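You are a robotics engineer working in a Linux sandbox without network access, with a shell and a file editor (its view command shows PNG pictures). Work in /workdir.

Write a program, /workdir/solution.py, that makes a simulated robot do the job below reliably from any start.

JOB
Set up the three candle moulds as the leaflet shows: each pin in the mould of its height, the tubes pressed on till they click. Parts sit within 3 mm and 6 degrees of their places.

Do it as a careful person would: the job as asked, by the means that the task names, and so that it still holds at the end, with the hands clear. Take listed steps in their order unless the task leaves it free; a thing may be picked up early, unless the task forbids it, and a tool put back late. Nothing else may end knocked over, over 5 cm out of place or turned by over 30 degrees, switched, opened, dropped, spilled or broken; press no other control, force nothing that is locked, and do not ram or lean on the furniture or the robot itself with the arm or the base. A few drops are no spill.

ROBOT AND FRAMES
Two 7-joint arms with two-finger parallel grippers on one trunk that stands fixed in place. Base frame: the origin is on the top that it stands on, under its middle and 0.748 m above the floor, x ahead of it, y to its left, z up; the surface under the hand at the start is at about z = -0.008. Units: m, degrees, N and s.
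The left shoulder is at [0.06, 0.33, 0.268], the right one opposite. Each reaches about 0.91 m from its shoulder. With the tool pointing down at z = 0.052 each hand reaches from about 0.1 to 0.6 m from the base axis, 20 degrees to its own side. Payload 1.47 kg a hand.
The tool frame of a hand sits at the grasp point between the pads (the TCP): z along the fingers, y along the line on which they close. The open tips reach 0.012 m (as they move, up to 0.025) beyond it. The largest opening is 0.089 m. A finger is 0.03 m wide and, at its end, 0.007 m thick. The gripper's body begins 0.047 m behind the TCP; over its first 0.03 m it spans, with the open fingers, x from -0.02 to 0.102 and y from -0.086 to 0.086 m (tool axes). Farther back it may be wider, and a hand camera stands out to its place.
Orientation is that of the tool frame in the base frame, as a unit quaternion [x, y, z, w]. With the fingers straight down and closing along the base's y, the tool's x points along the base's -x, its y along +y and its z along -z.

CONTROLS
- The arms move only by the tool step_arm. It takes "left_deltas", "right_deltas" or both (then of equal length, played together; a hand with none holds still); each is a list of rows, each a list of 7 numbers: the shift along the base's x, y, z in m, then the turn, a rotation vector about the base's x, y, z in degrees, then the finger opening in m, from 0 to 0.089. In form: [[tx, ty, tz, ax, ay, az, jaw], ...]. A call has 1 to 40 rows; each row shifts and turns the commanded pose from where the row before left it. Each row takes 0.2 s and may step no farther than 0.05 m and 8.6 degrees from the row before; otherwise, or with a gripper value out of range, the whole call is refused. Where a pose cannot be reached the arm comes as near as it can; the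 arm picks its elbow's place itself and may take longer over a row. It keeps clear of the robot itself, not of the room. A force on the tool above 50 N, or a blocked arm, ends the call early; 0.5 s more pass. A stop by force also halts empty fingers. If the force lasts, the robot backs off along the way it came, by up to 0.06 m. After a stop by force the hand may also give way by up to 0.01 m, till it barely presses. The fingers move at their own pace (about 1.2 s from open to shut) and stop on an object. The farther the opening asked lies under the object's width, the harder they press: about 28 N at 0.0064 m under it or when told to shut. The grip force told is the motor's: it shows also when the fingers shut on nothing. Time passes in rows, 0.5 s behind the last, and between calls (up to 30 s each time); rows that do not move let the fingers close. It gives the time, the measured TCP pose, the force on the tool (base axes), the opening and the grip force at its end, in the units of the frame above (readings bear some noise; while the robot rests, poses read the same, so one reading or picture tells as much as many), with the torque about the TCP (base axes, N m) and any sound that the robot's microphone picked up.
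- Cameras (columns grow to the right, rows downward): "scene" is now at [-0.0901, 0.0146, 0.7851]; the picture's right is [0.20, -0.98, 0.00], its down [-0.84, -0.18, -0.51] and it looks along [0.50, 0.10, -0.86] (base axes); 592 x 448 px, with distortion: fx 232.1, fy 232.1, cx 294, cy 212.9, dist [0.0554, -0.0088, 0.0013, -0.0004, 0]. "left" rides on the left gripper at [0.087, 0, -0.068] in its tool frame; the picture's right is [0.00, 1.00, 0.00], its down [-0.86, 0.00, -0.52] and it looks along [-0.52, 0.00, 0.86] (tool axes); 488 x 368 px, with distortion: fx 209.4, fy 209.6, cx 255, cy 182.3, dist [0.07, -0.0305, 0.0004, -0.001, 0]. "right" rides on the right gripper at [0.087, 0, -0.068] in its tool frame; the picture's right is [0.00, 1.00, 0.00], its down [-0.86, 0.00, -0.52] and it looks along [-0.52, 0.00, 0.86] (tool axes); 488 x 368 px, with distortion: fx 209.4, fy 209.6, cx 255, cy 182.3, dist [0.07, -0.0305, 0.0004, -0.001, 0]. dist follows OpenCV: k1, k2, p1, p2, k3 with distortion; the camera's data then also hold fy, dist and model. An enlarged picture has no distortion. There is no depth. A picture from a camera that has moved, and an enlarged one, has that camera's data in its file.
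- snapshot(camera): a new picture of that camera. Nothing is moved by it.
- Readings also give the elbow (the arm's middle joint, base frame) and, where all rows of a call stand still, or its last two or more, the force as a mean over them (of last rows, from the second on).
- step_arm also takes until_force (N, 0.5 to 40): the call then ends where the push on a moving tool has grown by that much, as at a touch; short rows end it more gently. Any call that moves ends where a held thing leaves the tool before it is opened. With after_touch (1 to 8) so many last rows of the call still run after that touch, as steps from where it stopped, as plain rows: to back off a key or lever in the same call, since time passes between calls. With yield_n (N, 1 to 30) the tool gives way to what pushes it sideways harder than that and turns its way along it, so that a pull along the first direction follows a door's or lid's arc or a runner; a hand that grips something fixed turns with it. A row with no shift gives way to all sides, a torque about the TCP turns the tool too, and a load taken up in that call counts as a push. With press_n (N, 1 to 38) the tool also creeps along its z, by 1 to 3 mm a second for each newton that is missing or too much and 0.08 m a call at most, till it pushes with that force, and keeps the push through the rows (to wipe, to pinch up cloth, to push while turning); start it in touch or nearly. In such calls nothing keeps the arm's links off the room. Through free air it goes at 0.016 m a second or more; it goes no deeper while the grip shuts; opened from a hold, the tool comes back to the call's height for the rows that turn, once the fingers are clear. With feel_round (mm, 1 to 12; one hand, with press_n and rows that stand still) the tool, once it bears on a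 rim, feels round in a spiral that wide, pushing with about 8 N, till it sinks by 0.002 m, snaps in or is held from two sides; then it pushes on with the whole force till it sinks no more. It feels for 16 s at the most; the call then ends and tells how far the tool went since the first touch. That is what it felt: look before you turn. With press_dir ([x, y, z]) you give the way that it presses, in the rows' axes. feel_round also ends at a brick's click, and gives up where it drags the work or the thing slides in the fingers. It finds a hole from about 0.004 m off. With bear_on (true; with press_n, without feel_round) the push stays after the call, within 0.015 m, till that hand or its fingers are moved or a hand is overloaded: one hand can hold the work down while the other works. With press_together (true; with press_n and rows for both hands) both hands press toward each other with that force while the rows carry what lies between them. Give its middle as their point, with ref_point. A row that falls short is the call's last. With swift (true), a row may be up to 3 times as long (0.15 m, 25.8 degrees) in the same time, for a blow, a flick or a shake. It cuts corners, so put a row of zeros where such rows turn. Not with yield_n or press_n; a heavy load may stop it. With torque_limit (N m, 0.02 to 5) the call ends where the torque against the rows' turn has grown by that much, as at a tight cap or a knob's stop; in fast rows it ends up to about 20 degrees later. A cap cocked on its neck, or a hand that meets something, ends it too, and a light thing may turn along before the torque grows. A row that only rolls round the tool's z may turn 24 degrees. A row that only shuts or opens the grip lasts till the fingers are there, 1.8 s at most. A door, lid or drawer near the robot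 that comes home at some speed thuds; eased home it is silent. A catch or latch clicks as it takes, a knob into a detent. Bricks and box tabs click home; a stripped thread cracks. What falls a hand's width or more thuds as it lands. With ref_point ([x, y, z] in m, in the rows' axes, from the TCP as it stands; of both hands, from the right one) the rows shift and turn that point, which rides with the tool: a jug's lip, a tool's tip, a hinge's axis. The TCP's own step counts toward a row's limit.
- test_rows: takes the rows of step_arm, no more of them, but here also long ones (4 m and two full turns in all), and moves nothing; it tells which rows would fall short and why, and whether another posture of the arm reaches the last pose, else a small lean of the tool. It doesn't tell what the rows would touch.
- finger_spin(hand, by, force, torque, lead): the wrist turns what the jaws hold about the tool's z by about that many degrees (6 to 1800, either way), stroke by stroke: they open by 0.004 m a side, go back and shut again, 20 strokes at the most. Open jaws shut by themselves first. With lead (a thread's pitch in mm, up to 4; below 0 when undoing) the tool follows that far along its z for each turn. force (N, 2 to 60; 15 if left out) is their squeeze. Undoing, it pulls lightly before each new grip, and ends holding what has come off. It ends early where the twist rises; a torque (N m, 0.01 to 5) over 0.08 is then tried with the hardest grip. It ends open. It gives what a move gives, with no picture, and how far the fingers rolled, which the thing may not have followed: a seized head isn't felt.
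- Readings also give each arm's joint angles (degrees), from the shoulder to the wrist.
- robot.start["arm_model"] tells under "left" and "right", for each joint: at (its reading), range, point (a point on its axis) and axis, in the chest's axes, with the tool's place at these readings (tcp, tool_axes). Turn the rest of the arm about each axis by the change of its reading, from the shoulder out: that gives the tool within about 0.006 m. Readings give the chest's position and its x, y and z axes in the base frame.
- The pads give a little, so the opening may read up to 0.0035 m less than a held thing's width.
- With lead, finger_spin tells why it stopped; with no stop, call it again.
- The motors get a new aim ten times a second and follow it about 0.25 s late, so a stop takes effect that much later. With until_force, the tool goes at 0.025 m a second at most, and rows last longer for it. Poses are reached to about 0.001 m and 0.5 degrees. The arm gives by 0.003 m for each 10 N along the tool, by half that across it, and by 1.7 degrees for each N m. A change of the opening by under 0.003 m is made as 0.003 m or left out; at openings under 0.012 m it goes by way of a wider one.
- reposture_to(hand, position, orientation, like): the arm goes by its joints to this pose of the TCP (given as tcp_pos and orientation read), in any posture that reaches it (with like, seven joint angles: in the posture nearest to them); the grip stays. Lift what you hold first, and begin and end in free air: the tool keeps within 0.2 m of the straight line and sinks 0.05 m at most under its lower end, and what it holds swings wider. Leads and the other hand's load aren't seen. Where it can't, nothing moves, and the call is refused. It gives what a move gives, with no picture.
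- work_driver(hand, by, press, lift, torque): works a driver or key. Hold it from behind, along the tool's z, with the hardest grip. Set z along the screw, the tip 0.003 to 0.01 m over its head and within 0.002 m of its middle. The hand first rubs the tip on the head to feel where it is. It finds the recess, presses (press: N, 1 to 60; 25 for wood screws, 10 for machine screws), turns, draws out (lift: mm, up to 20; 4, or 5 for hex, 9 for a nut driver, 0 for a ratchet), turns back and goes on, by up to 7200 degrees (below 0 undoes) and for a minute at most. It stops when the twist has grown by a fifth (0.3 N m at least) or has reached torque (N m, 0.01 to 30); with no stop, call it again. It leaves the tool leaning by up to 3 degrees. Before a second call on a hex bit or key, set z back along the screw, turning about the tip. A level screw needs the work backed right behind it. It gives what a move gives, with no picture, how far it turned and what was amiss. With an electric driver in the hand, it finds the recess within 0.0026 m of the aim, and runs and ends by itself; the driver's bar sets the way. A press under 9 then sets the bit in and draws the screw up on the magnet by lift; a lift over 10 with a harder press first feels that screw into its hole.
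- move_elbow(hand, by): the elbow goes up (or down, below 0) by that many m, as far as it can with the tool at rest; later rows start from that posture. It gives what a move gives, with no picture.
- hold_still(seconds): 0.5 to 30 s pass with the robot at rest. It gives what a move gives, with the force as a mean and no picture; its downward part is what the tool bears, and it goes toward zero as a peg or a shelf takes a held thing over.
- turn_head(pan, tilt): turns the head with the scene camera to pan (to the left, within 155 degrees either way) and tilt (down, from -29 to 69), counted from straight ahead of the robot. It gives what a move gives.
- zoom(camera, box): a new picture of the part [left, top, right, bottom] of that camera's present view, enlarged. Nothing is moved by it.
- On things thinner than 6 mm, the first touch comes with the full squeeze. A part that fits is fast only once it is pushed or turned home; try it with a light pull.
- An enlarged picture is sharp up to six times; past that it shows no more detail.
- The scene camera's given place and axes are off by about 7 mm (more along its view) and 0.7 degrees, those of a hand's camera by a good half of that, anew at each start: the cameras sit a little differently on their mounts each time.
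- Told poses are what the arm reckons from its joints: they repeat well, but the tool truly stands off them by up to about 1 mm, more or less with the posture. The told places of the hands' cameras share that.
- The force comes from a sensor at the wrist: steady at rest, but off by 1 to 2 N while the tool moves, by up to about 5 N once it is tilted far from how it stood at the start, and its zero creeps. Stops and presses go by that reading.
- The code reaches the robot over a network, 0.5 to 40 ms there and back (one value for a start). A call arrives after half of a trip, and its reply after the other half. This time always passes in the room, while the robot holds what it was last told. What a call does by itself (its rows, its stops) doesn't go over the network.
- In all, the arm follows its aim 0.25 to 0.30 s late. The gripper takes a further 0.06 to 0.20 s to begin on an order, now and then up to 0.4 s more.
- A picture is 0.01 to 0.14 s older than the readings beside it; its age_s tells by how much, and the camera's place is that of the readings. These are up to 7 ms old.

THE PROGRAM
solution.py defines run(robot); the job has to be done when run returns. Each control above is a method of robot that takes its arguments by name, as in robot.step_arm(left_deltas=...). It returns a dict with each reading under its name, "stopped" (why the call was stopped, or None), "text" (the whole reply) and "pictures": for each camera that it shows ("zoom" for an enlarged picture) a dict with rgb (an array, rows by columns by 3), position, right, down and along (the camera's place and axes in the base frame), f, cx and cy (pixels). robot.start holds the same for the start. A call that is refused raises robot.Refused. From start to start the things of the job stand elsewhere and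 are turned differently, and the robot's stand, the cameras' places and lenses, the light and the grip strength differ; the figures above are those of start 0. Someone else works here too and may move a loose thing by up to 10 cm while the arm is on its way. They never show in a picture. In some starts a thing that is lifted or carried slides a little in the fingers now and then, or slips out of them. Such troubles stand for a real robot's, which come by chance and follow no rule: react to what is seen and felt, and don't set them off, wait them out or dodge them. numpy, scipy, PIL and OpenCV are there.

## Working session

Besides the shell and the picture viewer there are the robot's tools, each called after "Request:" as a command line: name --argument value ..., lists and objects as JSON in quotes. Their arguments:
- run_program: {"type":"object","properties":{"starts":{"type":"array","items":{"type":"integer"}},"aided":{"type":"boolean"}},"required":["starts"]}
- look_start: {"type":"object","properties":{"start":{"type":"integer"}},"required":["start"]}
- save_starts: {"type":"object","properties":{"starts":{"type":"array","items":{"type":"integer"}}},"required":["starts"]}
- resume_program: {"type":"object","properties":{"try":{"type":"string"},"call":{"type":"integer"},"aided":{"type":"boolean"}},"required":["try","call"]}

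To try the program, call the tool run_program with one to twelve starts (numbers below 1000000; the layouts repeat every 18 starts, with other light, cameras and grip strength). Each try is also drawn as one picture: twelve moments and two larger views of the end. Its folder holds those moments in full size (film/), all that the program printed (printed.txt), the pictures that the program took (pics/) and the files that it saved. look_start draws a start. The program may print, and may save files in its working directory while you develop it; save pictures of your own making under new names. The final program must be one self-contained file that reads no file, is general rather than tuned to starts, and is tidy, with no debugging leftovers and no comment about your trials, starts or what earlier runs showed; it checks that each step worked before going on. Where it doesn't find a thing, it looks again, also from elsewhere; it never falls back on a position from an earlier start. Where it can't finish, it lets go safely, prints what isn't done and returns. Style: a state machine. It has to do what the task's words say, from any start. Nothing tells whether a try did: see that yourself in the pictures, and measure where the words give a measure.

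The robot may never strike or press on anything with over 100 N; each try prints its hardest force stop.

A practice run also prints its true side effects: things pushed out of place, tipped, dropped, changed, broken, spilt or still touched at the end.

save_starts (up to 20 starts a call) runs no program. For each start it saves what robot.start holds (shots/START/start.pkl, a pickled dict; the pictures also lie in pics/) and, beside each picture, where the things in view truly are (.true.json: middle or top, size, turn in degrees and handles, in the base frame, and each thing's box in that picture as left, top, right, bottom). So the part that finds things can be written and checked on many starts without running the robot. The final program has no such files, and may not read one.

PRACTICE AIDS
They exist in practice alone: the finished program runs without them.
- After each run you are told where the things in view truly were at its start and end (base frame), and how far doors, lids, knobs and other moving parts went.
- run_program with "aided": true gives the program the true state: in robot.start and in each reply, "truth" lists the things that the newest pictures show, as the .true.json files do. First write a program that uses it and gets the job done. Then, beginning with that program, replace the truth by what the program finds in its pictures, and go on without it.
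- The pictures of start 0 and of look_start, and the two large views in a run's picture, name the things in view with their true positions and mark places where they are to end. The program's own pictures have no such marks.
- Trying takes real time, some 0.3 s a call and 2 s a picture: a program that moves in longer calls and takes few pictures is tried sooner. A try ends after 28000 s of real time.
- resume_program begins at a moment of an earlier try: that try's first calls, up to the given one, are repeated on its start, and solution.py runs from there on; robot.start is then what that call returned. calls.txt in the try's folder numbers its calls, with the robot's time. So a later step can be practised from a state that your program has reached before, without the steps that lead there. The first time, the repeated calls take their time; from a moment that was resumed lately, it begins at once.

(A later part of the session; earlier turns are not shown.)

```bash
cd /workdir && ls && cat build.sh && wc -l src/*.py && cat src/f_job.py
```

```text
build.sh
dev
mont.py
pics
runs
shots
solution.py
src
start0
#!/bin/sh
# ./build.sh        -> final program ; ./build.sh dev [faults file] -> with logging wrapper
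cd /workdir; if [ "$1" = dev ]; then cat src/*.py $2 dev/wrap.py > solution.py; else cat src/*.py > solution.py; fi; python3 -c "import ast;ast.parse(open('solution.py').read())"
   88 src/a_base.py
  193 src/b_parts.py
  386 src/c_vision.py
  287 src/d_arm.py
  308 src/e_bench.py
  645 src/f_job.py
 1907 total


# ---------------------------------------------------------------------- job

SURVEYS_ALLOWED, SETBACKS_A_PART, SETBACKS_IN_ALL = 4, 10, 40
PIN_HOPS = np.array([(0, 0), (2.5, 0), (-2.5, 0), (0, 2), (0, -2), (5, 0), (-5, 0), (7.5, 0), (-7.5, 0)]) * MM
KEYS = list(itertools.product(KINDS, range(3)))

# The middles of the regions that cover the table within the arms' reach.
MIDDLE, LEFT, RIGHT = grid([0.32], [0.1, 0.39, -0.22], [0])
REGIONS = np.vstack([MIDDLE, LEFT, RIGHT, grid([0.1, 0.48], [-0.1, 0.15], [0]), grid([0.2], [-0.4, 0.5], [0])])


class State(enum.Enum):
    RISE = enum.auto()
    SURVEY = enum.auto()
    CHOOSE = enum.auto()
    FIND = enum.auto()
    PICK = enum.auto()
    HAND_OVER = enum.auto()
    MOUNT = enum.auto()
    PRESS = enum.auto()
    VERIFY = enum.auto()
    LET_GO = enum.auto()
    FINAL_CHECK = enum.auto()
    WITHDRAW = enum.auto()
    DONE = enum.auto()


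class Job:
    """The state machine. Each state is a method of the same name, which returns the next state."""

    def __init__(self, robot):
        self.hands = self.left, self.right = Hand(robot, "left"), Hand(robot, "right")
        self.bench = Bench([hand.arm for hand in self.hands])
        self.hand, self.key = self.left, None
        self.surveyed, self.sought, self.clicked, self.checked = False, set(), set(), set()
        self.last_seen, self.taken_from, self.vanished = {}, {}, []
        self.setbacks, self.rejections = collections.Counter(), collections.Counter()

    def run(self):
        state = State.RISE
        while state is not State.DONE:
            try:
                state = getattr(self, state.name.lower())()
            except Exception as trouble:  # Whatever goes wrong, the hands have to let go safely.
                print(f"Setback in {state.name}: {trouble}.")
                self.setbacks[self.key] += 1
                if isinstance(trouble, Dropped):
                    self.last_seen[trouble.part.key] = trouble.part.middle
                state = {State.LET_GO: State.CHOOSE, State.WITHDRAW: State.DONE}.get(state, State.LET_GO)
        undone = [f"{SIZES[size]} {kind}" for kind, size in KEYS if (kind, size) not in self.bench.mounted]
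        print(f"Not done: {', '.join(undone)}." if undone else "All three moulds are set up.")

    # Moving about

    def other(self, hand):
        return self.right if hand is self.left else self.left

    def nearer(self, point):
        return min(self.hands, key=lambda hand: abs(hand.arm.distance(point) - 0.38))

    def park(self, hand):
        if not hand.parked:
            self.set_wrist(hand, PARKED)
            self.swing_over(hand, hand.arm.forward(PARKED)[0], PARKED)
            hand.parked = True

    def set_wrist(self, hand, posture):
        """Turns the wrist over, or back, if the posture needs that."""
        if is_turned_over(posture) != is_turned_over(hand.joints):
            for joints in WRIST_TURN if is_turned_over(posture) else WRIST_TURN[::-1]:
                self.swing_over(hand, hand.arm.forward(joints)[0], joints)

    def travel(self, hand, goal, *later):
        """Takes the hand to the goal, with the other one out of its way."""
        self.park(self.other(hand))
        self.cross(hand, goal, *later)

    def cross(self, hand, goal, *later):
        """Takes the hand to the goal, in a posture that also reaches the later poses."""
        posture = hand.arm.posture_for(goal, *later)
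        if posture is None:
            raise OutOfReach(f"the {hand.side} hand does not reach {goal.tcp.round(2)}")
        hand.parked = False
        self.set_wrist(hand, posture)
        start = hand.pose
        if difference(start, goal.at_height(start.tcp[2])) < 15:
            hand.move(start.no_lower(goal.tcp[2]), goal.no_lower(start.tcp[2]), goal)
        else:
            self.swing_over(hand, goal, hand.arm.solve(goal, posture))

    def crossing(self, hand, start, end):
        """The lowest clear height for a swing between two sets of joint angles, and the angles at its end; or None."""
        arm = hand.arm
        for height in np.arange(min(arm.forward(joints)[0].tcp[2] for joints in (start, end)), 0.42, 0.025):
            first, last = arm.lifted(start, height), arm.lifted(end, height)
            if first is None or last is None:
                break
            if self.bench.is_clear(hand.boxes(), (arm.forward(joints)[0] for joints in np.linspace(first, last, 28))):
                return height, last
        return None

    def swing_by(self, hand, stops, goal, joints):
        """Goes up, across by way of the stops' joint angles, and down."""
        route = [hand.joints, *stops, joints]
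        crossings = [self.crossing(hand, *leg) for leg in zip(route, route[1:])]
        if not all(crossings):
            raise OutOfReach(f"the {hand.side} hand has no clear way to {goal.tcp.round(2)}")
        for pose, (height, end) in zip([*(hand.arm.forward(stop)[0] for stop in stops), goal], crossings):
            if height > hand.pose.tcp[2] + 4 * MM:
                hand.move(hand.pose.at_height(height))
            hand.swing_to(pose.no_lower(height - 4 * MM), end)
        if hand.pose.tcp[2] > goal.tcp[2] + 2 * MM:
            hand.move(goal)

    def swing_over(self, hand, goal, joints):
        """Swings straight to the goal, or else by way of the middle of the table, where the hand is rolled."""
        try:
            self.swing_by(hand, [], goal, joints)
        except OutOfReach:
            station = WRIST_TURN[-1 if is_turned_over(joints) else 0]
            self.swing_by(hand, [np.r_[station[:6], end[6]] for end in (hand.joints, joints)], goal, joints)

    def enter(self, hand, ways, jaw):
        """Takes the hand to the first pose of the least awkward of the ways. Gives that way's last pose."""
        def cost(way):
            return (sum(self.bench.awkwardness(hand, pose, jaw, obstacles) for pose in way)
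                    + length(turn_between(hand.pose.axes, way[0].axes)) / 1000)

        obstacles = self.bench.obstacles()
        for way in itertools.islice((way for way in sorted(ways, key=cost) if hand.arm.reaches(*way)), 4):
            with contextlib.suppress(OutOfReach):
                self.travel(hand, *way)
                return way[-1]
        raise OutOfReach(f"the {hand.side} hand does not get to {ways[0][0].tcp.round(2)}")

    # Looking about

    def overviews(self, hand, centre):
        """Views of a region from high up on three sides, each taken when it is asked for."""
        for side in (-100, 0, 100):
            try:
                self.travel(hand, hand.viewpoint(flat(centre), hand.arm.azimuth(centre) - side * hand.outward))
            except OutOfReach:
                continue
            yield hand.look(flat(centre), 2.3 * REGION)

    def close_views(self, hand, thing, rise=0.0):
        """Two views of a thing from different sides, with the tool just over it or by the rise higher.

        Where room is short the hand may stand off, unless the thing is then behind the fingers.
        """
        if not hand.held:
            hand.set_jaw(max(hand.jaw, 0.05))
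        over = flat(thing.middle) + UP * (thing.hull[:, 2].max() + 0.05 + rise)
        yaw, span = heading(hand.pose.axes[:, 0]), 0.07 + 0.7 * thing.height
        ways = [[Pose(spot, pointing_down(yaw + first + by)) for by in steps(0, last, 25)]
                for spot in (over, self.bench.standoff(over)) for first in range(0, 360, 20) for last in (100, -100)]
        ways = [way for way in ways if all((over - pose.tcp) @ pose.axes[:, 0] > -0.01 for pose in way)]
        second = self.enter(hand, ways, hand.width)
        view = hand.look(thing.middle, span)
        self.travel(hand, second)
        return [view, hand.look(thing.middle, span)]

    def locate_plate(self, hand):
        bench = self.bench
        known = [bench.plate.foot] if bench.plate else []
        level = bench.table + PLATE_THICKNESS * MM * bench.plate.scale if known else bench.table
        for centre in [*known, *(REGIONS + UP * level)]:
            for view in self.overviews(hand, centre):
                plate = find_plate([view], centre, bench.plate.scale if known else None)
                if plate:
                    bench.move_plate(plate.moved(UP * (level - plate.foot[2])))
                    return view
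        raise Trouble("the plate is not to be seen")

    def calibrate(self, hand):
        """Measures the plate, and how the hand's camera sits on its mount, by views from all round and a touch.

        The left hand goes first; the right hand's heights are then made to agree with it.
        """
        bench = self.bench
        views = [self.locate_plate(hand)]
        plate = rough = bench.plate
        bench.back = plate.foot[0] + 0.13
        azimuth = hand.arm.azimuth(plate.foot)

        def view_from(yaw, aside, height):
            spot = bench.standoff(plate.foot + attitude(azimuth) @ [0, aside, height])
            self.travel(hand, Pose(spot, pointing_down(azimuth + yaw)))
            return hand.look(plate.foot, 0.1 + 0.7 * height)

        hand.set_jaw(0.04)
        views += [view_from(*place) for place in ((-130, 0.05, 0.2), (0, 0, 0.16), (130, -0.05, 0.2))]
        plate = fit(plate, views, freedom((20, 20, 5), (FIXED, FIXED, 5), 0.05), 15 * MM, mount_error=hand.mount_error)
        between_rings = plate.to_world(plate.shape.seats[:2].mean(0)) + UP * finger_reach(hand.width)
        poses = [Pose(between_rings, pointing_down(heading(plate.axes[:, 0]) + by)) for by in (0, 180)]
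        touch = self.enter(hand, descents(poses, 0.04), hand.width)
        if not hand.feel(touch.backed(-0.025), pace=0.002):
            raise Trouble("the plate is not to be felt")
        plate = plate.moved(UP * (hand.pose.tcp[2] - between_rings[2]))
        hand.move(hand.pose.backed(0.04))
        hand.set_jaw(FULL_OPENING)
        views += [view_from(yaw, 0, 0.07) for yaw in (110, 0, -110)]
        plate = fit(plate, views, freedom((20, 20, FIXED), (FIXED, FIXED, 5), 0.05), 8 * MM, mount_error=hand.mount_error)
        if min(rate(plate, [view]) for view in views) < 2 * SEEN:
            hand.mount_error[:] = 0
            raise Trouble("the views of the plate disagree")
        if hand is self.right:
            hand.height_error += plate.foot[2] - rough.foot[2]
            plate = plate.moved(UP * (rough.foot - plate.foot))
        bench.move_plate(plate)
        hand.move(hand.pose.backed(0.12))

    def region_views(self, hand, centre):
        """Views of the region round the centre, by which the places of the loose parts there are checked."""
        hand.set_jaw(FULL_OPENING)
        views = list(self.overviews(hand, centre))
        if not views:
            raise OutOfReach(f"the {hand.side} hand cannot look at {centre.round(2)}")
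        for part in self.bench.loose() if len(views) > 1 else []:
            if length(flat(part.middle - centre)) < REGION and not self.bench.follow(part, views, 0.03):
                self.forget(part.key)
        return views

    def inspect(self, part):
        """The part as two close views show it near where it may be, or None."""
        return self.bench.study(part, self.close_views(self.nearer(part.middle), part, 0.025))

    def search_region(self, centre, refuted):
        """Looks closely at what resembles the wanted part round the centre. Gives the part, or None."""
        bench = self.bench
        with contextlib.suppress(OutOfReach):
            views = self.region_views(self.nearer(centre), centre)
            candidates = bench.candidates([self.key], centre, views, [2 * MM, 12 * MM])
            for part in itertools.islice((part for part in candidates if bench.is_new(part, refuted)), 3):
                refuted.append(part)
                seen = self.inspect(part)
                if seen and seen.score > PLAINLY_SEEN and bench.is_new(seen) and self.best_grasp(seen)[0] < np.inf:
                    return seen
        return None

    def forget(self, key):
        if key in self.bench.parts:
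            self.last_seen[key] = self.bench.parts.pop(key).middle
        self.bench.mounted.discard(key)

    def note(self, seen):
        """Notes what is seen where the wanted part was sought, and tells whether it is that part.

        If it is another pin, the two have been taken for each other.
        """
        bench = self.bench
        self.forget(self.key)
        if not seen or seen.key in bench.mounted:
            return False
        mistaken = bench.parts.get(seen.key)
        if mistaken:
            bench.parts[self.key] = Thing(*self.key, mistaken.foot, mistaken.axes, mistaken.scale)
        bench.parts[seen.key] = seen
        return seen.key == self.key

    # States

    def rise(self):
        for hand in self.hands:
            hand.move(hand.pose.no_lower(0.33).shifted([-0.02, 0, 0]))
        return State.SURVEY

    def survey(self):
        """Finds the plate, then the parts on the trays beside it."""
        bench = self.bench
        for hand in self.hands:
            self.calibrate(hand)
        for hand, centre, kinds in ((self.right, RIGHT, ("tube", "cap")), (self.left, LEFT, ("plug", "pin"))):
            keys = [key for key in KEYS if key[0] in kinds]
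            self.last_seen.update(dict.fromkeys(keys, centre))
            for part in bench.candidates(keys, centre, self.region_views(hand, centre), [2 * MM]):
                if (part.score > PLAINLY_SEEN or bench.holder(part)) and bench.is_new(part):
                    bench.parts.setdefault(part.key, part)
        bench.back = max([bench.back] + [part.middle[0] + 0.02 for part in bench.loose()])
        self.surveyed = True
        return State.CHOOSE

    def choose(self):
        """Takes the leaflet's steps in their order."""
        bench = self.bench
        if self.setbacks[None] >= SURVEYS_ALLOWED or sum(self.setbacks.values()) >= SETBACKS_IN_ALL:
            return State.WITHDRAW
        if not self.surveyed:
            return State.SURVEY
        undone = [key for key in KEYS if key not in bench.mounted]
        given_up = {size for kind, size in undone if self.setbacks[kind, size] >= SETBACKS_A_PART}
        undone = [key for key in undone if key[1] not in given_up]
        if not undone:
            return State.FINAL_CHECK
        step = [key for key in undone if key[0] == undone[0][0]]
        missing = sorted((key for key in step if key not in bench.parts), key=lambda key: self.setbacks[key])
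< truncated lines 321-380 >
...      if hand.arm.reaches(grasp.pose, grasp.pose.backed(0.11)):
                return cost, hand, grasp
        return np.inf, None, None

    def plan_grasp(self):
        part = self.bench.parts[self.key]
        _, hand, grasp = self.best_grasp(part)
        if hand is None:
            raise OutOfReach(f"no hand reaches the {part}")
        self.hand = hand
        return grasp

    def look_at_part(self, distance, rolls):
        """Looks at the part that is to be taken, and at its neighbours, with the hand rolled from the grasp."""
        bench, grasp = self.bench, self.plan_grasp()
        hand, part = self.hand, bench.parts[self.key]
        over = Pose(bench.standoff(grasp.pose.backed(distance).tcp), grasp.pose.axes)
        try:
            self.enter(hand, [[*map(over.rolled, steps(roll, 0, 27)), grasp.pose] for roll in rolls], grasp.opening)
        except OutOfReach:
            hand.failed_poses.append(grasp.pose)
            raise
        hand.set_jaw(max(grasp.opening, 0.06))
        view = hand.look(part.middle, 0.06 + 1.2 * distance)
        if not bench.follow(part, [view], 0.03):
            self.forget(self.key)
            self.vanished.append(part)
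            raise Trouble(f"the {part} is not where it was")
        for other in bench.loose():
            if other.key != self.key and view.shows((bench.holder(other) or other).hull).mean() > 0.7:
                bench.follow(other, [view], 0.03)
        return view

    def approach(self):
        """Looks at the part from the side and from over it, till both looks agree on where and how it lies."""
        bench = self.bench
        for least_spread, most_apart in ((45, 6 * MM), (45, 9 * MM), (25, 12 * MM), (0, 12 * MM)):
            views = [self.look_at_part(0.11, (80, -80))]
            before = bench.parts[self.key]
            views.append(self.look_at_part(0.045, [0]))
            part = bench.parts[self.key]
            if angle(*(flat(view.eye - part.middle) for view in views)) < least_spread:
                continue
            if not bench.holder(part):
                bench.update(part, bench.study(part, views) or part)
            if apart(before, part) < most_apart and bench.follow(bench.parts[self.key], views, 3 * MM):
                return views
        raise Trouble(f"the {before} does not lie still")

    def pick(self):
        bench, views = self.bench, self.approach()
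        holder = bench.holder(bench.parts[self.key])
        if holder and not self.note(bench.pin_in(holder, views)):
            raise Trouble(f"the {bench.place(*self.key)} is not in this {holder.kind}")
        grasp = self.plan_grasp()
        hand, part = self.hand, righted(bench.parts[self.key])
        if difference(hand.pose, grasp.pose.backed(0.045)) > 10:
            self.travel(hand, grasp.pose.backed(0.045), grasp.pose)
        hand.set_jaw(grasp.opening)
        if hand.feel(grasp.pose.backed(0.045), grasp.pose):
            # The tips need room to swing in, but have to stay down on the table to get a lying pin.
            room = max(finger_reach(grasp.width) - finger_reach(grasp.opening), 0) + 0.3 * MM
            hand.move(hand.pose.backed(-MM if part.kind == "pin" else room))
        if hand.pose.tcp[2] > grasp.pose.tcp[2] + 6 * MM or not hand.take(part, grasp.width):
            hand.failed_poses += [grasp.pose, grasp.pose.rolled(180)]
            hand.set_jaw(grasp.opening)
            hand.move(grasp.pose.backed(0.06))
            raise Trouble(f"the fingers did not get round the {part}")
        self.forget(self.key)
        self.taken_from.setdefault(self.key, part.middle)
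        self.rejections[self.key] = 0
        hand.move(hand.pose.backed(0.03), pace=0.01)
        return State.MOUNT if hand.held.axis[2] < -0.75 else State.HAND_OVER

    def meeting(self, giver, taker):
        """The giver's pose and the taker's grasp for passing the part on, as low as there is room."""
        bench = self.bench
        way = -1 if giver.held.axis[0] > 0.5 else 1
        axes = pointing_down(90 * way * giver.outward, -way * angle(UP, -giver.held.axis) / 2)
        for height, y, side in grid(steps(0.15, 0.3, 0.03), [bench.plate.foot[1] - 0.16, 0], [1, -1]):
            pose = Pose(np.array([0.33, y, bench.table + height]), axes)
            part = pose.to_world(giver.held)
            across = unit(np.cross(-part.axis, [side, 0, 0]))
            grasp = end_grasp(part, np.c_[np.cross(across, -part.axis), across, -part.axis])
            ways = (giver, [pose, pose.backed(0.09)]), (taker, [grasp.pose, grasp.pose.backed(0.11)])
            if all(bench.is_clear(hand.boxes(), poses) and hand.arm.reaches(*poses) for hand, poses in ways):
                return pose, grasp
        raise OutOfReach("the hands cannot meet")

    def hand_over(self):
        """Passes a part that is held by its side or its foot to the other hand, which takes it by its top."""
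        giver, taker = self.hand, self.other(self.hand)
        sight_load(giver, giver.look(giver.load.middle, 0.11))
        taker.set_jaw(2 * giver.held.radius + 20 * MM)
        pose, grasp = self.meeting(giver, taker)
        self.travel(giver, pose, pose.backed(0.09))
        self.cross(taker, grasp.pose.backed(0.11), grasp.pose)
        try:
            for distance in (0.07, 0.035):
                taker.move(grasp.pose.backed(distance))
                giver.rest()
                sight_load(giver, taker.look(giver.load.middle, 0.11))
                grasp = end_grasp(giver.load, swing(grasp.pose.axes[:, 2], -giver.load.axis) @ grasp.pose.axes)
            if taker.feel(grasp.pose.backed(0.03), grasp.pose) or not taker.take(giver.load, grasp.width):
                taker.set_jaw(grasp.opening)
                raise Trouble(f"the {taker.side} hand did not get hold of the {giver.held}")
        except Trouble:
            taker.move(grasp.pose.backed(0.11))
            raise
        self.hand = taker
        giver.release()
        giver.move(pose.backed(0.09))
        taker.rest()
        return State.MOUNT

    def sight_base(self, hand, base, reach=MM):
        """Looks at the held part and at what it goes on, which it may hide. Gives the latter, or None if it is gone."""
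        bench = self.bench
        view = hand.look((hand.load.middle + base.top) / 2, 0.09 + 0.5 * length(hand.load.top - base.top))
        sight_load(hand, view)
        seen = bench.sight(base, [view], reach, [hand.load])
        if seen:
            bench.update(base, seen)
            return seen
        return base if rate(bench.plate, [view], [*bench.things(), hand.load]) > 1.6 * SEEN and reach == MM else None

    def line_up(self, hand, base, place):
        """Brings the held part just over the base. Gives the base as it is seen from there, or None."""
        pin = self.bench.parts["pin", place.size] if place.kind in ("tube", "cap") else base
        nearest = placing(hand.held, place, hand.pose.axes)
        turns = range(0, 360, 180 if place.kind == "cap" else 15)
        poses = [placing(hand.held, place, turn(UP, by) @ nearest.axes) for by in turns]
        goal = self.enter(hand, descents(poses, pin.top[2] - place.foot[2] + 0.03), hand.width + 16 * MM)
        base = self.sight_base(hand, base, 12 * MM)
        if not base:
            return None
        entry = flat(base.top) + UP * ((pin if place.kind == "cap" else base).top[2] + 7 * MM)
        hover = placing(hand.held, place.moved(entry - place.foot), goal.axes)
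        if hand.feel(hover.no_lower(hand.pose.tcp[2]), hover, pace=0.005):
            raise Trouble(f"something is in the way of the {place}")
        return self.sight_base(hand, base)

    def thread(self, hand, tube, place):
        """Brings the cap's hub over the tip of the leaning pin, and with it to the middle of the tube.

        Gives the tube as it is seen from there, or None.
        """
        pin = self.bench.parts["pin", place.size]
        views = self.close_views(hand, pin.moved(UP * 0.4 * pin.height))
        foot = pin.foot + flat((self.bench.sight(tube, views, hiding=[hand.load]) or tube).foot - pin.foot)
        lean = flat(standing_pin(pin.size, foot, pin.scale, views, [tube]).top - foot)
        tube = self.line_up(hand, tube, place)
        if not tube:
            return None
        on_rim = placing(hand.held, place.moved(tube.top - place.foot), hand.pose.axes)
        aside = on_rim.shifted(0.85 * lean + UP * 4 * MM)
        if hand.feel(aside.no_lower(hand.pose.tcp[2]), aside, on_rim.shifted(UP * 3 * MM), pace=0.002):
            hand.move(hand.pose.backed(0.02))
            raise Trouble(f"the {place} has missed its pin")
        return self.sight_base(hand, tube) or tube

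    def insert(self, hand, base, place):
        """Lowers the held part on the base till it bears at the height of the place, and lets go."""
        slack = {"plug": 4.8, "pin": 6, "tube": 6, "cap": 3}[place.kind] * MM
        hover = hand.pose.tcp[2]
        for hop in PIN_HOPS if place.kind == "pin" else np.zeros((3, 2)):
            goal = placing(hand.held, place.moved(flat(base.top - place.foot)), hand.pose.axes)
            goal, unloaded = goal.shifted(flat(goal.axes[:, :2] @ hop)), hand.wrench
            below = goal.tcp[2] - 6 * MM
            touched = hand.feel(goal.no_lower(hover), goal.at_height(below), pace=0.002)
            if hand.pose.tcp[2] > goal.tcp[2] + slack:
                entered = max(hand.pose.tcp[2] - 4 * MM, goal.tcp[2] + slack - MM)
                if place.kind == "pin":
                    hand.push(unloaded, 7.0, entered)
                else:
                    hand.edge_in(unloaded, entered)
                touched = hand.feel(hand.pose.at_height(below), pace=0.002)
            if touched and hand.pose.tcp[2] < goal.tcp[2] + slack:
                if place.kind == "plug":
                    hand.push(unloaded, 7.5, below - MM, twist=True)
                self.bench.parts[place.key] = hand.load.moved(UP * max(place.foot[2] - hand.load.foot[2], 0))
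                hand.release()
                return hand.move(hand.pose.backed(0.045), pace=0.015)
            hand.move(hand.pose.no_lower(hover), pace=0.01)
            base = self.sight_base(hand, base) or base
        hand.move(hand.pose.backed(0.02))
        raise Trouble(f"the {place} does not go home")

    def mount(self):
        bench, hand, place = self.bench, self.hand, self.bench.place(*self.key)
        bring, clicks = self.thread if place.kind == "cap" else self.line_up, hand.clicks
        base = bring(hand, bench.base(*self.key), place)
        if not base:
            self.locate_plate(hand)
            place = bench.place(*self.key)
            base = bring(hand, bench.base(*self.key), place)
        if not base:
            base = bench.base(*self.key)
            bench.mounted -= {base.key, ("pin", base.size)} if base.kind == "plug" else {base.key}
            raise Trouble(f"the {base} is not to be seen")
        self.insert(hand, base, place)
        if hand.clicks > clicks:
            self.clicked.add(self.key)
        return State.PRESS if place.kind == "tube" else State.VERIFY

    def press(self):
        """Presses a tube on with the fingertips on its rim, till it clicks."""
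        hand, tube = self.hand, self.bench.parts[self.key].facing(UP)
        if self.key in self.clicked:
            return State.VERIFY
        jaw = 2 * tube.radius - 9 * MM
        yaw, clicks = heading(hand.pose.axes[:, 0]), hand.clicks
        tops = [Pose(tube.top, pointing_down(yaw + by)).backed(finger_reach(jaw)) for by in range(0, 360, 30)]
        top = self.enter(hand, descents(tops, 0.025), jaw)
        hand.set_jaw(jaw)
        unloaded = hand.wrench
        if hand.feel(top.backed(-8 * MM), pace=0.002) and hand.pose.tcp[2] < top.tcp[2] + 6 * MM:
            hand.push(unloaded, 39.0, top.tcp[2] - 14 * MM)
        hand.move(top.backed(0.025))
        if hand.clicks > clicks:
            self.clicked.add(self.key)
        return State.VERIFY

    def verify(self):
        """Sees that the part sits as the leaflet shows; a tube has to sit very well if its click was not heard."""
        bench, part = self.bench, self.bench.parts[self.key]
        views = self.close_views(self.hand, part)
        seen, unheard = bench.study(part, views), part.kind == "tube" and self.key not in self.clicked
        if not (self.note(seen) and bench.sits(seen, 0.45 if unheard else 1)
                and (part.kind != "cap" or bench.is_threaded(seen, views))):
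            self.clicked.discard(self.key)
            self.rejections[self.key] += 1
            raise Trouble(f"the {part} is not in its place")
        bench.parts[self.key] = seen.facing(UP).moved(UP * (bench.place(*self.key).middle - seen.middle))
        bench.mounted.add(self.key)
        return State.CHOOSE

    def let_go(self):
        """Sets down what a hand still holds, and takes the hand up into free air."""
        for hand in self.hands:
            if hand.held:
                self.set_down(hand)
            if not hand.parked:
                raised = hand.pose.no_lower(0.2)
                hand.move(raised, Pose(self.bench.standoff(raised.tcp), raised.axes))
        return State.CHOOSE

    def set_down(self, hand):
        """Puts the held part back where it was taken from, or failing that straight down."""
        bench, part = self.bench, hand.held
        stands = [holder for holder in bench.free_holders() if holder.kind == "stand"]
        try:
            if part.kind == "pin" and not part.lies and stands:
                place = Thing(*part.key, stands[0].foot, np.eye(3), part.scale)
                stand = self.line_up(hand, stands[0], place)
                if stand:
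                    return self.insert(hand, stand, place)
            spot = self.taken_from[part.key]
            poses = [Pose(flat(spot - pointing_down(yaw) @ part.middle) + UP * (bench.table + part.hull[:, 2].max()),
                          pointing_down(yaw)) for yaw in range(0, 360, 30)]
            self.enter(hand, descents(poses, 0.05), hand.width + 16 * MM)
        finally:
            if hand.held:
                hand.move(Pose(hand.pose.tcp, swing(hand.pose.axes[:, 2], -UP) @ hand.pose.axes))
                hand.feel(hand.pose.at_height(bench.table))
                bench.parts[part.key] = hand.load
                hand.release()
                hand.move(hand.pose.backed(0.05))

    def final_check(self):
        """Looks once more at the top part of each mould."""
        for size in set(range(3)) - self.checked:
            self.checked.add(size)
            built = [(kind, size) for kind in KINDS if (kind, size) in self.bench.mounted]
            if built and built[-1] != self.key:
                self.key = built[-1]
                return State.VERIFY
        return State.WITHDRAW

    def withdraw(self):
        for hand in self.hands:
            self.park(hand)
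        return State.DONE


def run(robot):
    Job(robot).run()
```

```bash
cd /workdir && cat src/e_bench.py
```

```text
# -------------------------------------------------------------------- bench

SEEN, PLAINLY_SEEN = 0.25, 0.4
REGION = 0.2
LEAFLET_HEIGHT, LEAFLET_SLOPE = 0.28, 0.7
TRAY_RIM = 13 * MM
CLEARANCE = 16 * MM


def gaps(boxes, pose, points):
    """The least distance from the points to each of a tool's boxes; below zero inside."""
    local = (points - pose.tcp) @ pose.axes
    beyond = np.maximum(boxes[:, None, 0] - local, local - boxes[:, None, 1])
    return (np.linalg.norm(np.maximum(beyond, 0), axis=2) + np.minimum(beyond.max(2), 0)).min(1)


def lowest(boxes, pose):
    """The height of the lowest corner of a tool's boxes."""
    return pose.tcp[2] + (boxes * pose.axes[2]).min(1).sum(1).min()


def apart(first, second):
    """The level distance between the middles of two things."""
    return length(flat(first.middle - second.middle))


def righted(part):
    """The part, made plumb if it nearly is."""
    part = part.facing(UP)
    plumb = UP * np.sign(part.axis[2])
    if angle(part.axis, plumb) < 6:
        return part.moved(0, swing(part.axis, plumb), part.foot if part.kind == "pin" else None)
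    return part


class Bench:
    """What is known of the things on the table."""

    def __init__(self, arms):
        self.plate, self.stands, self.parts, self.mounted = None, [], {}, set()
        self.table = 0.0
        self.back = 0.35
        self.columns = [(flat(arm.shoulder), 0.072) for arm in arms] + [([0.03, 0, 0], 0.05)]

    def things(self, but=None):
        parts = [part for part in self.parts.values() if not but or part.key != but.key]
        return parts + [stand for stand in self.stands if stand is not but]

    def loose(self):
        return [part for key, part in self.parts.items() if key not in self.mounted]

    def obstacles(self, inset=0.0):
        """Points on the things, and on the room round the robot's columns less an inset."""
        columns = [circle(radius - inset, z, 24) + foot for foot, radius in self.columns for z in steps(0, 0.32, 0.025)]
        return np.vstack(columns + [thing.hull for thing in filter(None, [self.plate, *self.things()])])

    def is_over_table(self, thing):
        return thing.hull[:, 2].min() > self.table - 4 * MM

    def off_plate(self, thing):
        """How far each of the thing's points lies outside the plate's border."""
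        return (np.abs(self.plate.to_own(thing.hull)[:, :2]) - np.multiply(PLATE_HALF, MM)).max(1)

    def place(self, kind, size):
        """A part where the leaflet shows it."""
        height = {"ring": 0, "plug": 0, "pin": 7, "tube": 7, "cap": TUBE_LENGTH[size] - 1}[kind] * MM
        plate = self.plate
        return Thing(kind, size, plate.to_world(plate.shape.seats[size] + UP * height), plate.axes, plate.scale)

    def base(self, kind, size):
        """What a part goes on."""
        return self.place("ring", size) if kind == "plug" else self.parts["tube" if kind == "cap" else "plug", size]

    def sits(self, part, slack=1.0):
        """Whether a part is as the leaflet shows it. A pin leans in its plug till the cap is on."""
        place, part = self.place(*part.key), part.facing(UP)
        spin = wrap(heading(part.axes[:, 0]) - heading(place.axes[:, 0]), 180) if part.kind == "cap" else 0
        return (length(flat(part.foot - place.foot)) < 6 * MM and abs(part.middle[2] - place.middle[2]) < 2.5 * MM * slack
                and angle(part.axis, UP) < (9 if part.kind == "pin" else 4 * slack) and abs(spin) < 4)

    def holders(self):
        """The things that a pin may stand in."""
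        return [thing for thing in self.things() if thing.kind in ("stand", "plug") and thing.axis[2] > 0.9]

    def holder(self, part):
        if part.kind == "pin" and not part.lies:
            return next((holder for holder in self.holders() if apart(holder, part) < 0.01), None)
        return None

    def free_holders(self):
        taken = [self.holder(part) for part in self.parts.values()]
        return [holder for holder in self.holders() if holder not in taken]

    def update(self, old, new):
        """Notes where a thing has been seen; a pin that stands in it goes with it."""
        for key, part in self.parts.items():
            if part is old:
                self.parts[key] = new
            elif part.kind == "pin" and old.kind in ("stand", "plug") and apart(part, old) < 0.01:
                self.parts[key] = part.moved(flat(new.middle - part.foot))
        self.stands = [new if stand is old else stand for stand in self.stands]

    def move_plate(self, plate):
        """Notes where the plate has been seen; what is mounted on it goes with it."""
        for key in self.mounted:
            self.parts[key] = self.parts[key].moved(plate.foot - self.plate.foot, plate.axes @ self.plate.axes.T,
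                                                    self.plate.foot)
        self.plate = plate
        self.table = plate.foot[2] - PLATE_THICKNESS * MM * plate.scale

    def sight(self, thing, views, reach=12 * MM, hiding=()):
        """The thing as the views show it near its last place, or None. It takes two views to tell its height."""
        spins = range(-20, 21, 10) if thing.lies else range(-80, 81, 20) if thing.kind == "cap" else [0]
        guesses = [thing.moved(0, turn(UP if thing.lies else thing.axis, spin)) for spin in spins]
        spacing = min(reach, 3 * MM)
        shift = 9 if reach > spacing else reach / MM
        tilt = FIXED if thing.kind not in KINDS else 3 if thing.lies or len(views) > 1 else 0.5
        firmness = freedom((shift, shift, 3 if len(views) > 1 else 0.3), (tilt, tilt, 20))
        best = search(guesses, level_shifts(reach, spacing), views, spacing, firmness, [*self.things(thing), *hiding], 2)[0]
        return best if best.score > SEEN else None

    def study(self, part, views):
        """The part as the views show it, however it lies and whatever it rests on; or None."""
        def evidence(thing):
            edges = sum(len(view.visible_outline(thing, others)[0]) for view in views)
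            return edges * (thing.score - SEEN) * (1.25 if thing is near else 1)

        holder = self.holder(part)
        if holder:
            return self.pin_in(holder, views) or self.pin_across(holder, part, views)
        near, others = self.sight(part, views), self.things(part)
        fits = [near, *(self.sight(guess, views, 3 * MM) for guess in tumble(part, views, others))]
        return max((thing for thing in fits if thing and self.is_over_table(thing)), key=evidence, default=None)

    def follow(self, part, views, reach):
        """Looks for a loose part near its last place, and tells whether it is there."""
        anchor = self.holder(part) or part
        seen = self.sight(anchor, views, reach)
        if seen:
            self.update(anchor, seen)
        return seen is not None

    def pin_in(self, holder, views, least=SEEN):
        """The pin that is seen to stand in a holder, or None.

        A pin mirrors what is round it and may seem to end early, so of two lengths that show plainly the longer counts.
        """
        floor = holder.to_world(UP * (7 * MM if holder.kind == "plug" else 0))
        others = [thing for thing in self.things() if self.holder(thing) is not holder]
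        pins = [standing_pin(size, floor, holder.scale, views, others) for size in range(3)]
        best = max(pins, key=lambda pin: (min(pin.score, 1.3 * SEEN), pin.size))
        return best if best.score > least else None

    def pin_across(self, holder, pin, views):
        """The pin as it is seen to lie across a holder or to lean on it, or None."""
        fallen = next(tumble(pin.moved(holder.top - pin.middle), views, self.things(pin)))
        return fallen if fallen.score > PLAINLY_SEEN and self.is_over_table(fallen) else None

    def is_threaded(self, cap, views):
        """Whether the tip of its pin is seen to stand out of a cap's hub."""
        pin = self.place("pin", cap.size).moved(cap.foot - self.place(*cap.key).foot)
        return end_contrast(pin, views, [cap]) > 0.8 * SEEN

    def note_stands(self, centre, views):
        """Notes where the pins' stands are in the region round the centre."""
        free = self.free_holders()
        self.stands = [stand for stand in self.stands if stand not in free or length(flat(stand.foot - centre)) > REGION]
        spots = flat(centre) + UP * (self.table + 3 * MM) + level_shifts(REGION - TILE / 2, TILE / 2)
        for stand in sweep("stand", 0, self.plate.scale, spots, views, tries=12):
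            if stand.score > 0.85 * SEEN and all(apart(stand, other) > 0.02 for other in self.stands):
                self.stands.append(stand)

    def candidates(self, keys, centre, views, heights):
        """What looks like these parts in the region round the centre, at these heights over the table; best first."""
        spots = [spot for z in heights for spot in tiles(flat(centre) + UP * (self.table + z), REGION)]
        found = []
        if any(kind == "pin" for kind, _ in keys):
            self.note_stands(centre, views)
            found += filter(None, (self.pin_in(holder, views, SEEN / 2) for holder in self.free_holders()))
        for key in keys:
            if key[0] != "pin" or len(keys) == 1:
                found += [part for part in sweep(*key, self.plate.scale, spots, views, self.things()) if part.score > SEEN]
        found = [part for part in found if part.key in keys and self.is_over_table(part)]
        return sorted(found, key=lambda part: -part.score)

    def is_edge(self, pin):
        """Whether what looks like a lying pin runs along the border of the plate or the side of a tube."""
        aslant = abs(wrap(heading(pin.axis) - heading(self.plate.axes[:, 0]), 90))
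        return (aslant < 5 and np.median(np.abs(self.off_plate(pin))) < 5 * MM
                or any(apart(pin, tube) < 1.4 * tube.radius and abs(pin.axis @ tube.axis) > 0.98
                       for tube in self.loose() if tube.kind == "tube"))

    def is_new(self, part, refuted=()):
        """Whether a candidate is not just a known thing that looks much the same."""
        alike = ("plug", "cap") if part.kind in ("plug", "cap") else (part.kind,)
        if "plug" in alike and apart(part, self.place("ring", part.size)) < 0.01:
            return False
        if part.kind == "pin" and part.lies and self.is_edge(part):
            return False
        return all(apart(part, other) > max(0.6 * (part.radius + other.radius), 0.01)
                   for other in [*self.parts.values(), *refuted] if other.kind in alike)

    def room_behind(self, boxes, pose):
        """How far the boxes keep from the leaflet and from what else lies behind the work."""
        x, _, z = (pose.tcp + np.vstack([corners(box) for box in boxes]) @ pose.axes.T - UP * self.table).T
        return np.maximum(self.back + LEAFLET_SLOPE * z - x, z - LEAFLET_HEIGHT).min()

    def standoff(self, point):
        """The point, moved off the leaflet and the robot's columns till a hand has room to look from there."""
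        point = np.minimum(point, [self.back + LEAFLET_SLOPE * (point[2] - self.table) - 0.045, np.inf, np.inf])
        for foot, radius in self.columns:
            away = flat(point - foot)
            point = point + unit(away) * max(radius + 0.13 - length(away), 0)
        return point

    def is_clear(self, boxes, poses):
        """Whether the boxes pass well clear of everything in all the poses."""
        obstacles = self.obstacles(CLEARANCE)
        return all(lowest(boxes, pose) > self.table + 0.035 and self.room_behind(boxes, pose) > 0
                   and gaps(boxes, pose, obstacles).min() > CLEARANCE for pose in poses)

    def awkwardness(self, hand, pose, jaw, obstacles):
        """A cost that grows near things, near poses that have failed, and with the twist of the wrist."""
        boxes = np.vstack([finger_boxes(jaw), BODY_BOXES])
        crowding = np.exp(-np.maximum(gaps(boxes, pose, obstacles), -0.02) / (5 * MM))
        twist = abs(wrap(heading(pose.axes[:, 0]) - hand.arm.azimuth(pose.tcp)))
        return (crowding[:-len(BODY_BOXES)].sum() + 4 * crowding[-len(BODY_BOXES):].sum()
                + ramp(self.table - lowest(boxes, pose), -0.01, 0.02) * 3
                + 0.5 * np.exp(-self.room_behind(boxes, pose) / 0.015)
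                + sum(3 * np.exp(-difference(pose, bad.at_height(pose.tcp[2])) / 25) for bad in hand.failed_poses)
                + (twist / 600) ** 2 + ramp(twist, 155, 168))


# ------------------------------------------------------------------- grasps

class Grasp(NamedTuple):
    pose: Pose
    width: float
    opening: float


def end_grasp(part, axes, spare=16 * MM):
    """The grasp with these tool axes on the end of the part that faces the tool."""
    by_top = axes[:, 2] @ part.axis < 0
    width = 2 * part.scale * part.shape.solids[1, 1] if part.kind == "plug" and by_top else 2 * part.radius
    depth = 20 * MM if part.kind in ("pin", "tube") else 10.5 * MM * part.scale
    tips = part.top - part.axis * depth if by_top else part.foot + part.axis * depth
    return Grasp(Pose(tips, axes).backed(finger_reach(width)), width, width + spare)


def side_grasp(part, inset, roll, table, spare):
    """The grasp from above on a lying part, near its foot, which leaves its top to the other hand.

    With no roll the camera is beyond the foot.
    """
    width, point = 2 * part.radius, part.foot + part.axis * inset
    tips = point - UP * (5.5 * MM if part.kind == "pin" else np.clip(point[2] - table - TRAY_RIM, 4 * MM, 8 * MM))
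    return Grasp(Pose(tips, pointing_down(heading(-part.axis) + roll)).backed(finger_reach(width)), width, width + spare)


def grasps(part, table):
    """The ways of taking a part from above."""
    part = righted(part)
    spares = np.array([16, 11, 6] if part.kind != "pin" else [18, 9] if part.lies else [20]) * MM
    if not part.lies:
        upward = part.axis * np.sign(part.axis[2])
        lean = swing(UP, upward if angle(UP, upward) > 10 else UP)
        return [end_grasp(part, lean @ pointing_down(yaw), spare) for yaw in range(0, 360, 15) for spare in spares]
    ends = part, part.facing(-part.axis)
    insets = steps(max(part.height - 42 * MM, 5 * MM), (-6 if part.kind == "pin" else 5) * MM, 12 * MM)
    places = [(inset, 0) for inset in insets] + [(inset, 180) for inset in insets[-2:] if part.kind == "pin"]
    return [side_grasp(end, *place, table, spare) for end in ends for place in places for spare in spares]


def difference(first, second):
    """How far two poses are apart, in mm and degrees taken together."""
    return length(first.tcp - second.tcp) / MM + length(turn_between(first.axes, second.axes))


def descents(poses, rise):
    """For each pose, the way straight down to it."""
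    return [(pose.shifted(UP * rise), pose) for pose in poses]


def placing(held, place, axes):
    """The pose, turned as little as may be from the axes, that brings a held part to the place."""
    axes = swing(axes @ held.axis, place.axis) @ axes
    if held.kind == "cap":
        axes = turn(UP, wrap(heading(place.axes[:, 0]) - heading(axes @ held.axes[:, 0]), 180)) @ axes
    return Pose(place.foot - axes @ held.foot, axes)


def sight_load(hand, view):
    """Corrects, from a view, how the part sits between the hand's fingers. A pin is too thin for that."""
    load, (tcp, axes) = hand.load, hand.pose
    if load.kind == "pin":
        return
    pads = tcp + axes[:, 2] * 0.014
    firmness = freedom((2, 0.5, 1.5), (15, 3, 1) if hand.held.lies else (1, 3, 15), axes=axes)
    near = fit(load, [view], firmness, 2.5 * MM, pivot=pads)
    guesses = [load.moved(0, turn(axes[:, 1], tilt), pads) for tilt in range(-24, 25, 8)]
    shifts = grid(steps(-12, 12, 3), [0], steps(-6, 15, 3)) * MM @ axes.T
    slid = search(guesses, shifts, [view], 3 * MM, freedom((9, 0.5, 9), (1, 9, 15), axes=axes), tries=2)[0]
    best = slid if slid.score > 1.2 * near.score else near
    if best.score > SEEN:
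        hand.held = hand.pose.to_tool(best)
```

```bash
cd /workdir && sed -n 312,385p src/f_job.py
```

```text
    def rank(self, key):
        """What has fallen on the plate is taken first, then what lies most free."""
        part = self.bench.parts[key]
        in_the_way = self.bench.off_plate(part).min() < 0
        return self.best_grasp(part)[0] + self.setbacks[key] + 0.2 * part.size - 8 * in_the_way

    def find(self):
        """Looks round the part's last place, then over the whole table. What has twice vanished from a spot is not it."""
        bench, last, seen = self.bench, self.last_seen[self.key], None
        refuted = [first for first, second in itertools.combinations(self.vanished, 2) if apart(first, second) < 0.02]
        if length(flat(last - bench.place(*self.key).foot)) < 0.04:
            self.locate_plate(self.nearer(bench.plate.foot))
            seen = self.inspect(bench.place(*self.key))
        for centre in [last, *REGIONS]:
            seen = seen or self.search_region(centre, refuted)
        if not self.note(seen):
            self.sought.add(self.key)
            self.setbacks[self.key] += 1
            raise Trouble(f"the {bench.place(*self.key)} is not to be seen")
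        return State.CHOOSE

    def grasp_cost(self, part, hand, grasp, obstacles):
        """How awkward a grasp is, with what is to follow.

        A standing pin is best taken so that the pads straighten it, a lying one so that it points
        away from the camera, and a cap so that there is room to put it on.
        """
        bench, place = self.bench, self.bench.place(*part.key)
        mounting = hand if righted(part).axis[2] > 0.75 else self.other(hand)
        cost = (bench.awkwardness(hand, grasp.pose, grasp.opening, obstacles) + hand.arm.distance(part.middle)
                + 5 * (mounting.arm.distance(place.foot) > 0.69))
        if bench.holder(part):
            cost += 0.03 * np.degrees(part.axis @ grasp.pose.axes[:, 0]) ** 2
        if part.lies and (part.middle - grasp.pose.tcp) @ grasp.pose.axes[:, 0] > 0.015:
            cost += 0.7
        if part.kind == "cap" and mounting is hand:
            goal = placing(grasp.pose.to_tool(part), place, grasp.pose.axes)
            cost += min(bench.awkwardness(hand, goal.rolled(by), grasp.opening, obstacles) for by in (0, 180))
        return cost

    def best_grasp(self, part):
        """The cost, the hand and the grasp of the easiest way to take a part."""
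        obstacles = self.bench.obstacles()
        options = [(self.grasp_cost(part, hand, grasp, obstacles), hand, grasp)
                   for hand in self.hands if hand.arm.distance(part.middle) < 0.72
                   for grasp in grasps(part, self.bench.table)]
        for cost, hand, grasp in sorted(options, key=lambda option: option[0]):
            if hand.arm.reaches(grasp.pose, grasp.pose.backed(0.11)):
                return cost, hand, grasp
        return np.inf, None, None

    def plan_grasp(self):
        part = self.bench.parts[self.key]
        _, hand, grasp = self.best_grasp(part)
        if hand is None:
            raise OutOfReach(f"no hand reaches the {part}")
        self.hand = hand
        return grasp

    def look_at_part(self, distance, rolls):
        """Looks at the part that is to be taken, and at its neighbours, with the hand rolled from the grasp."""
        bench, grasp = self.bench, self.plan_grasp()
        hand, part = self.hand, bench.parts[self.key]
        over = Pose(bench.standoff(grasp.pose.backed(distance).tcp), grasp.pose.axes)
        try:
            self.enter(hand, [[*map(over.rolled, steps(roll, 0, 27)), grasp.pose] for roll in rolls], grasp.opening)
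        except OutOfReach:
            hand.failed_poses.append(grasp.pose)
            raise
        hand.set_jaw(max(grasp.opening, 0.06))
        view = hand.look(part.middle, 0.06 + 1.2 * distance)
        if not bench.follow(part, [view], 0.03):
            self.forget(self.key)
            self.vanished.append(part)
```

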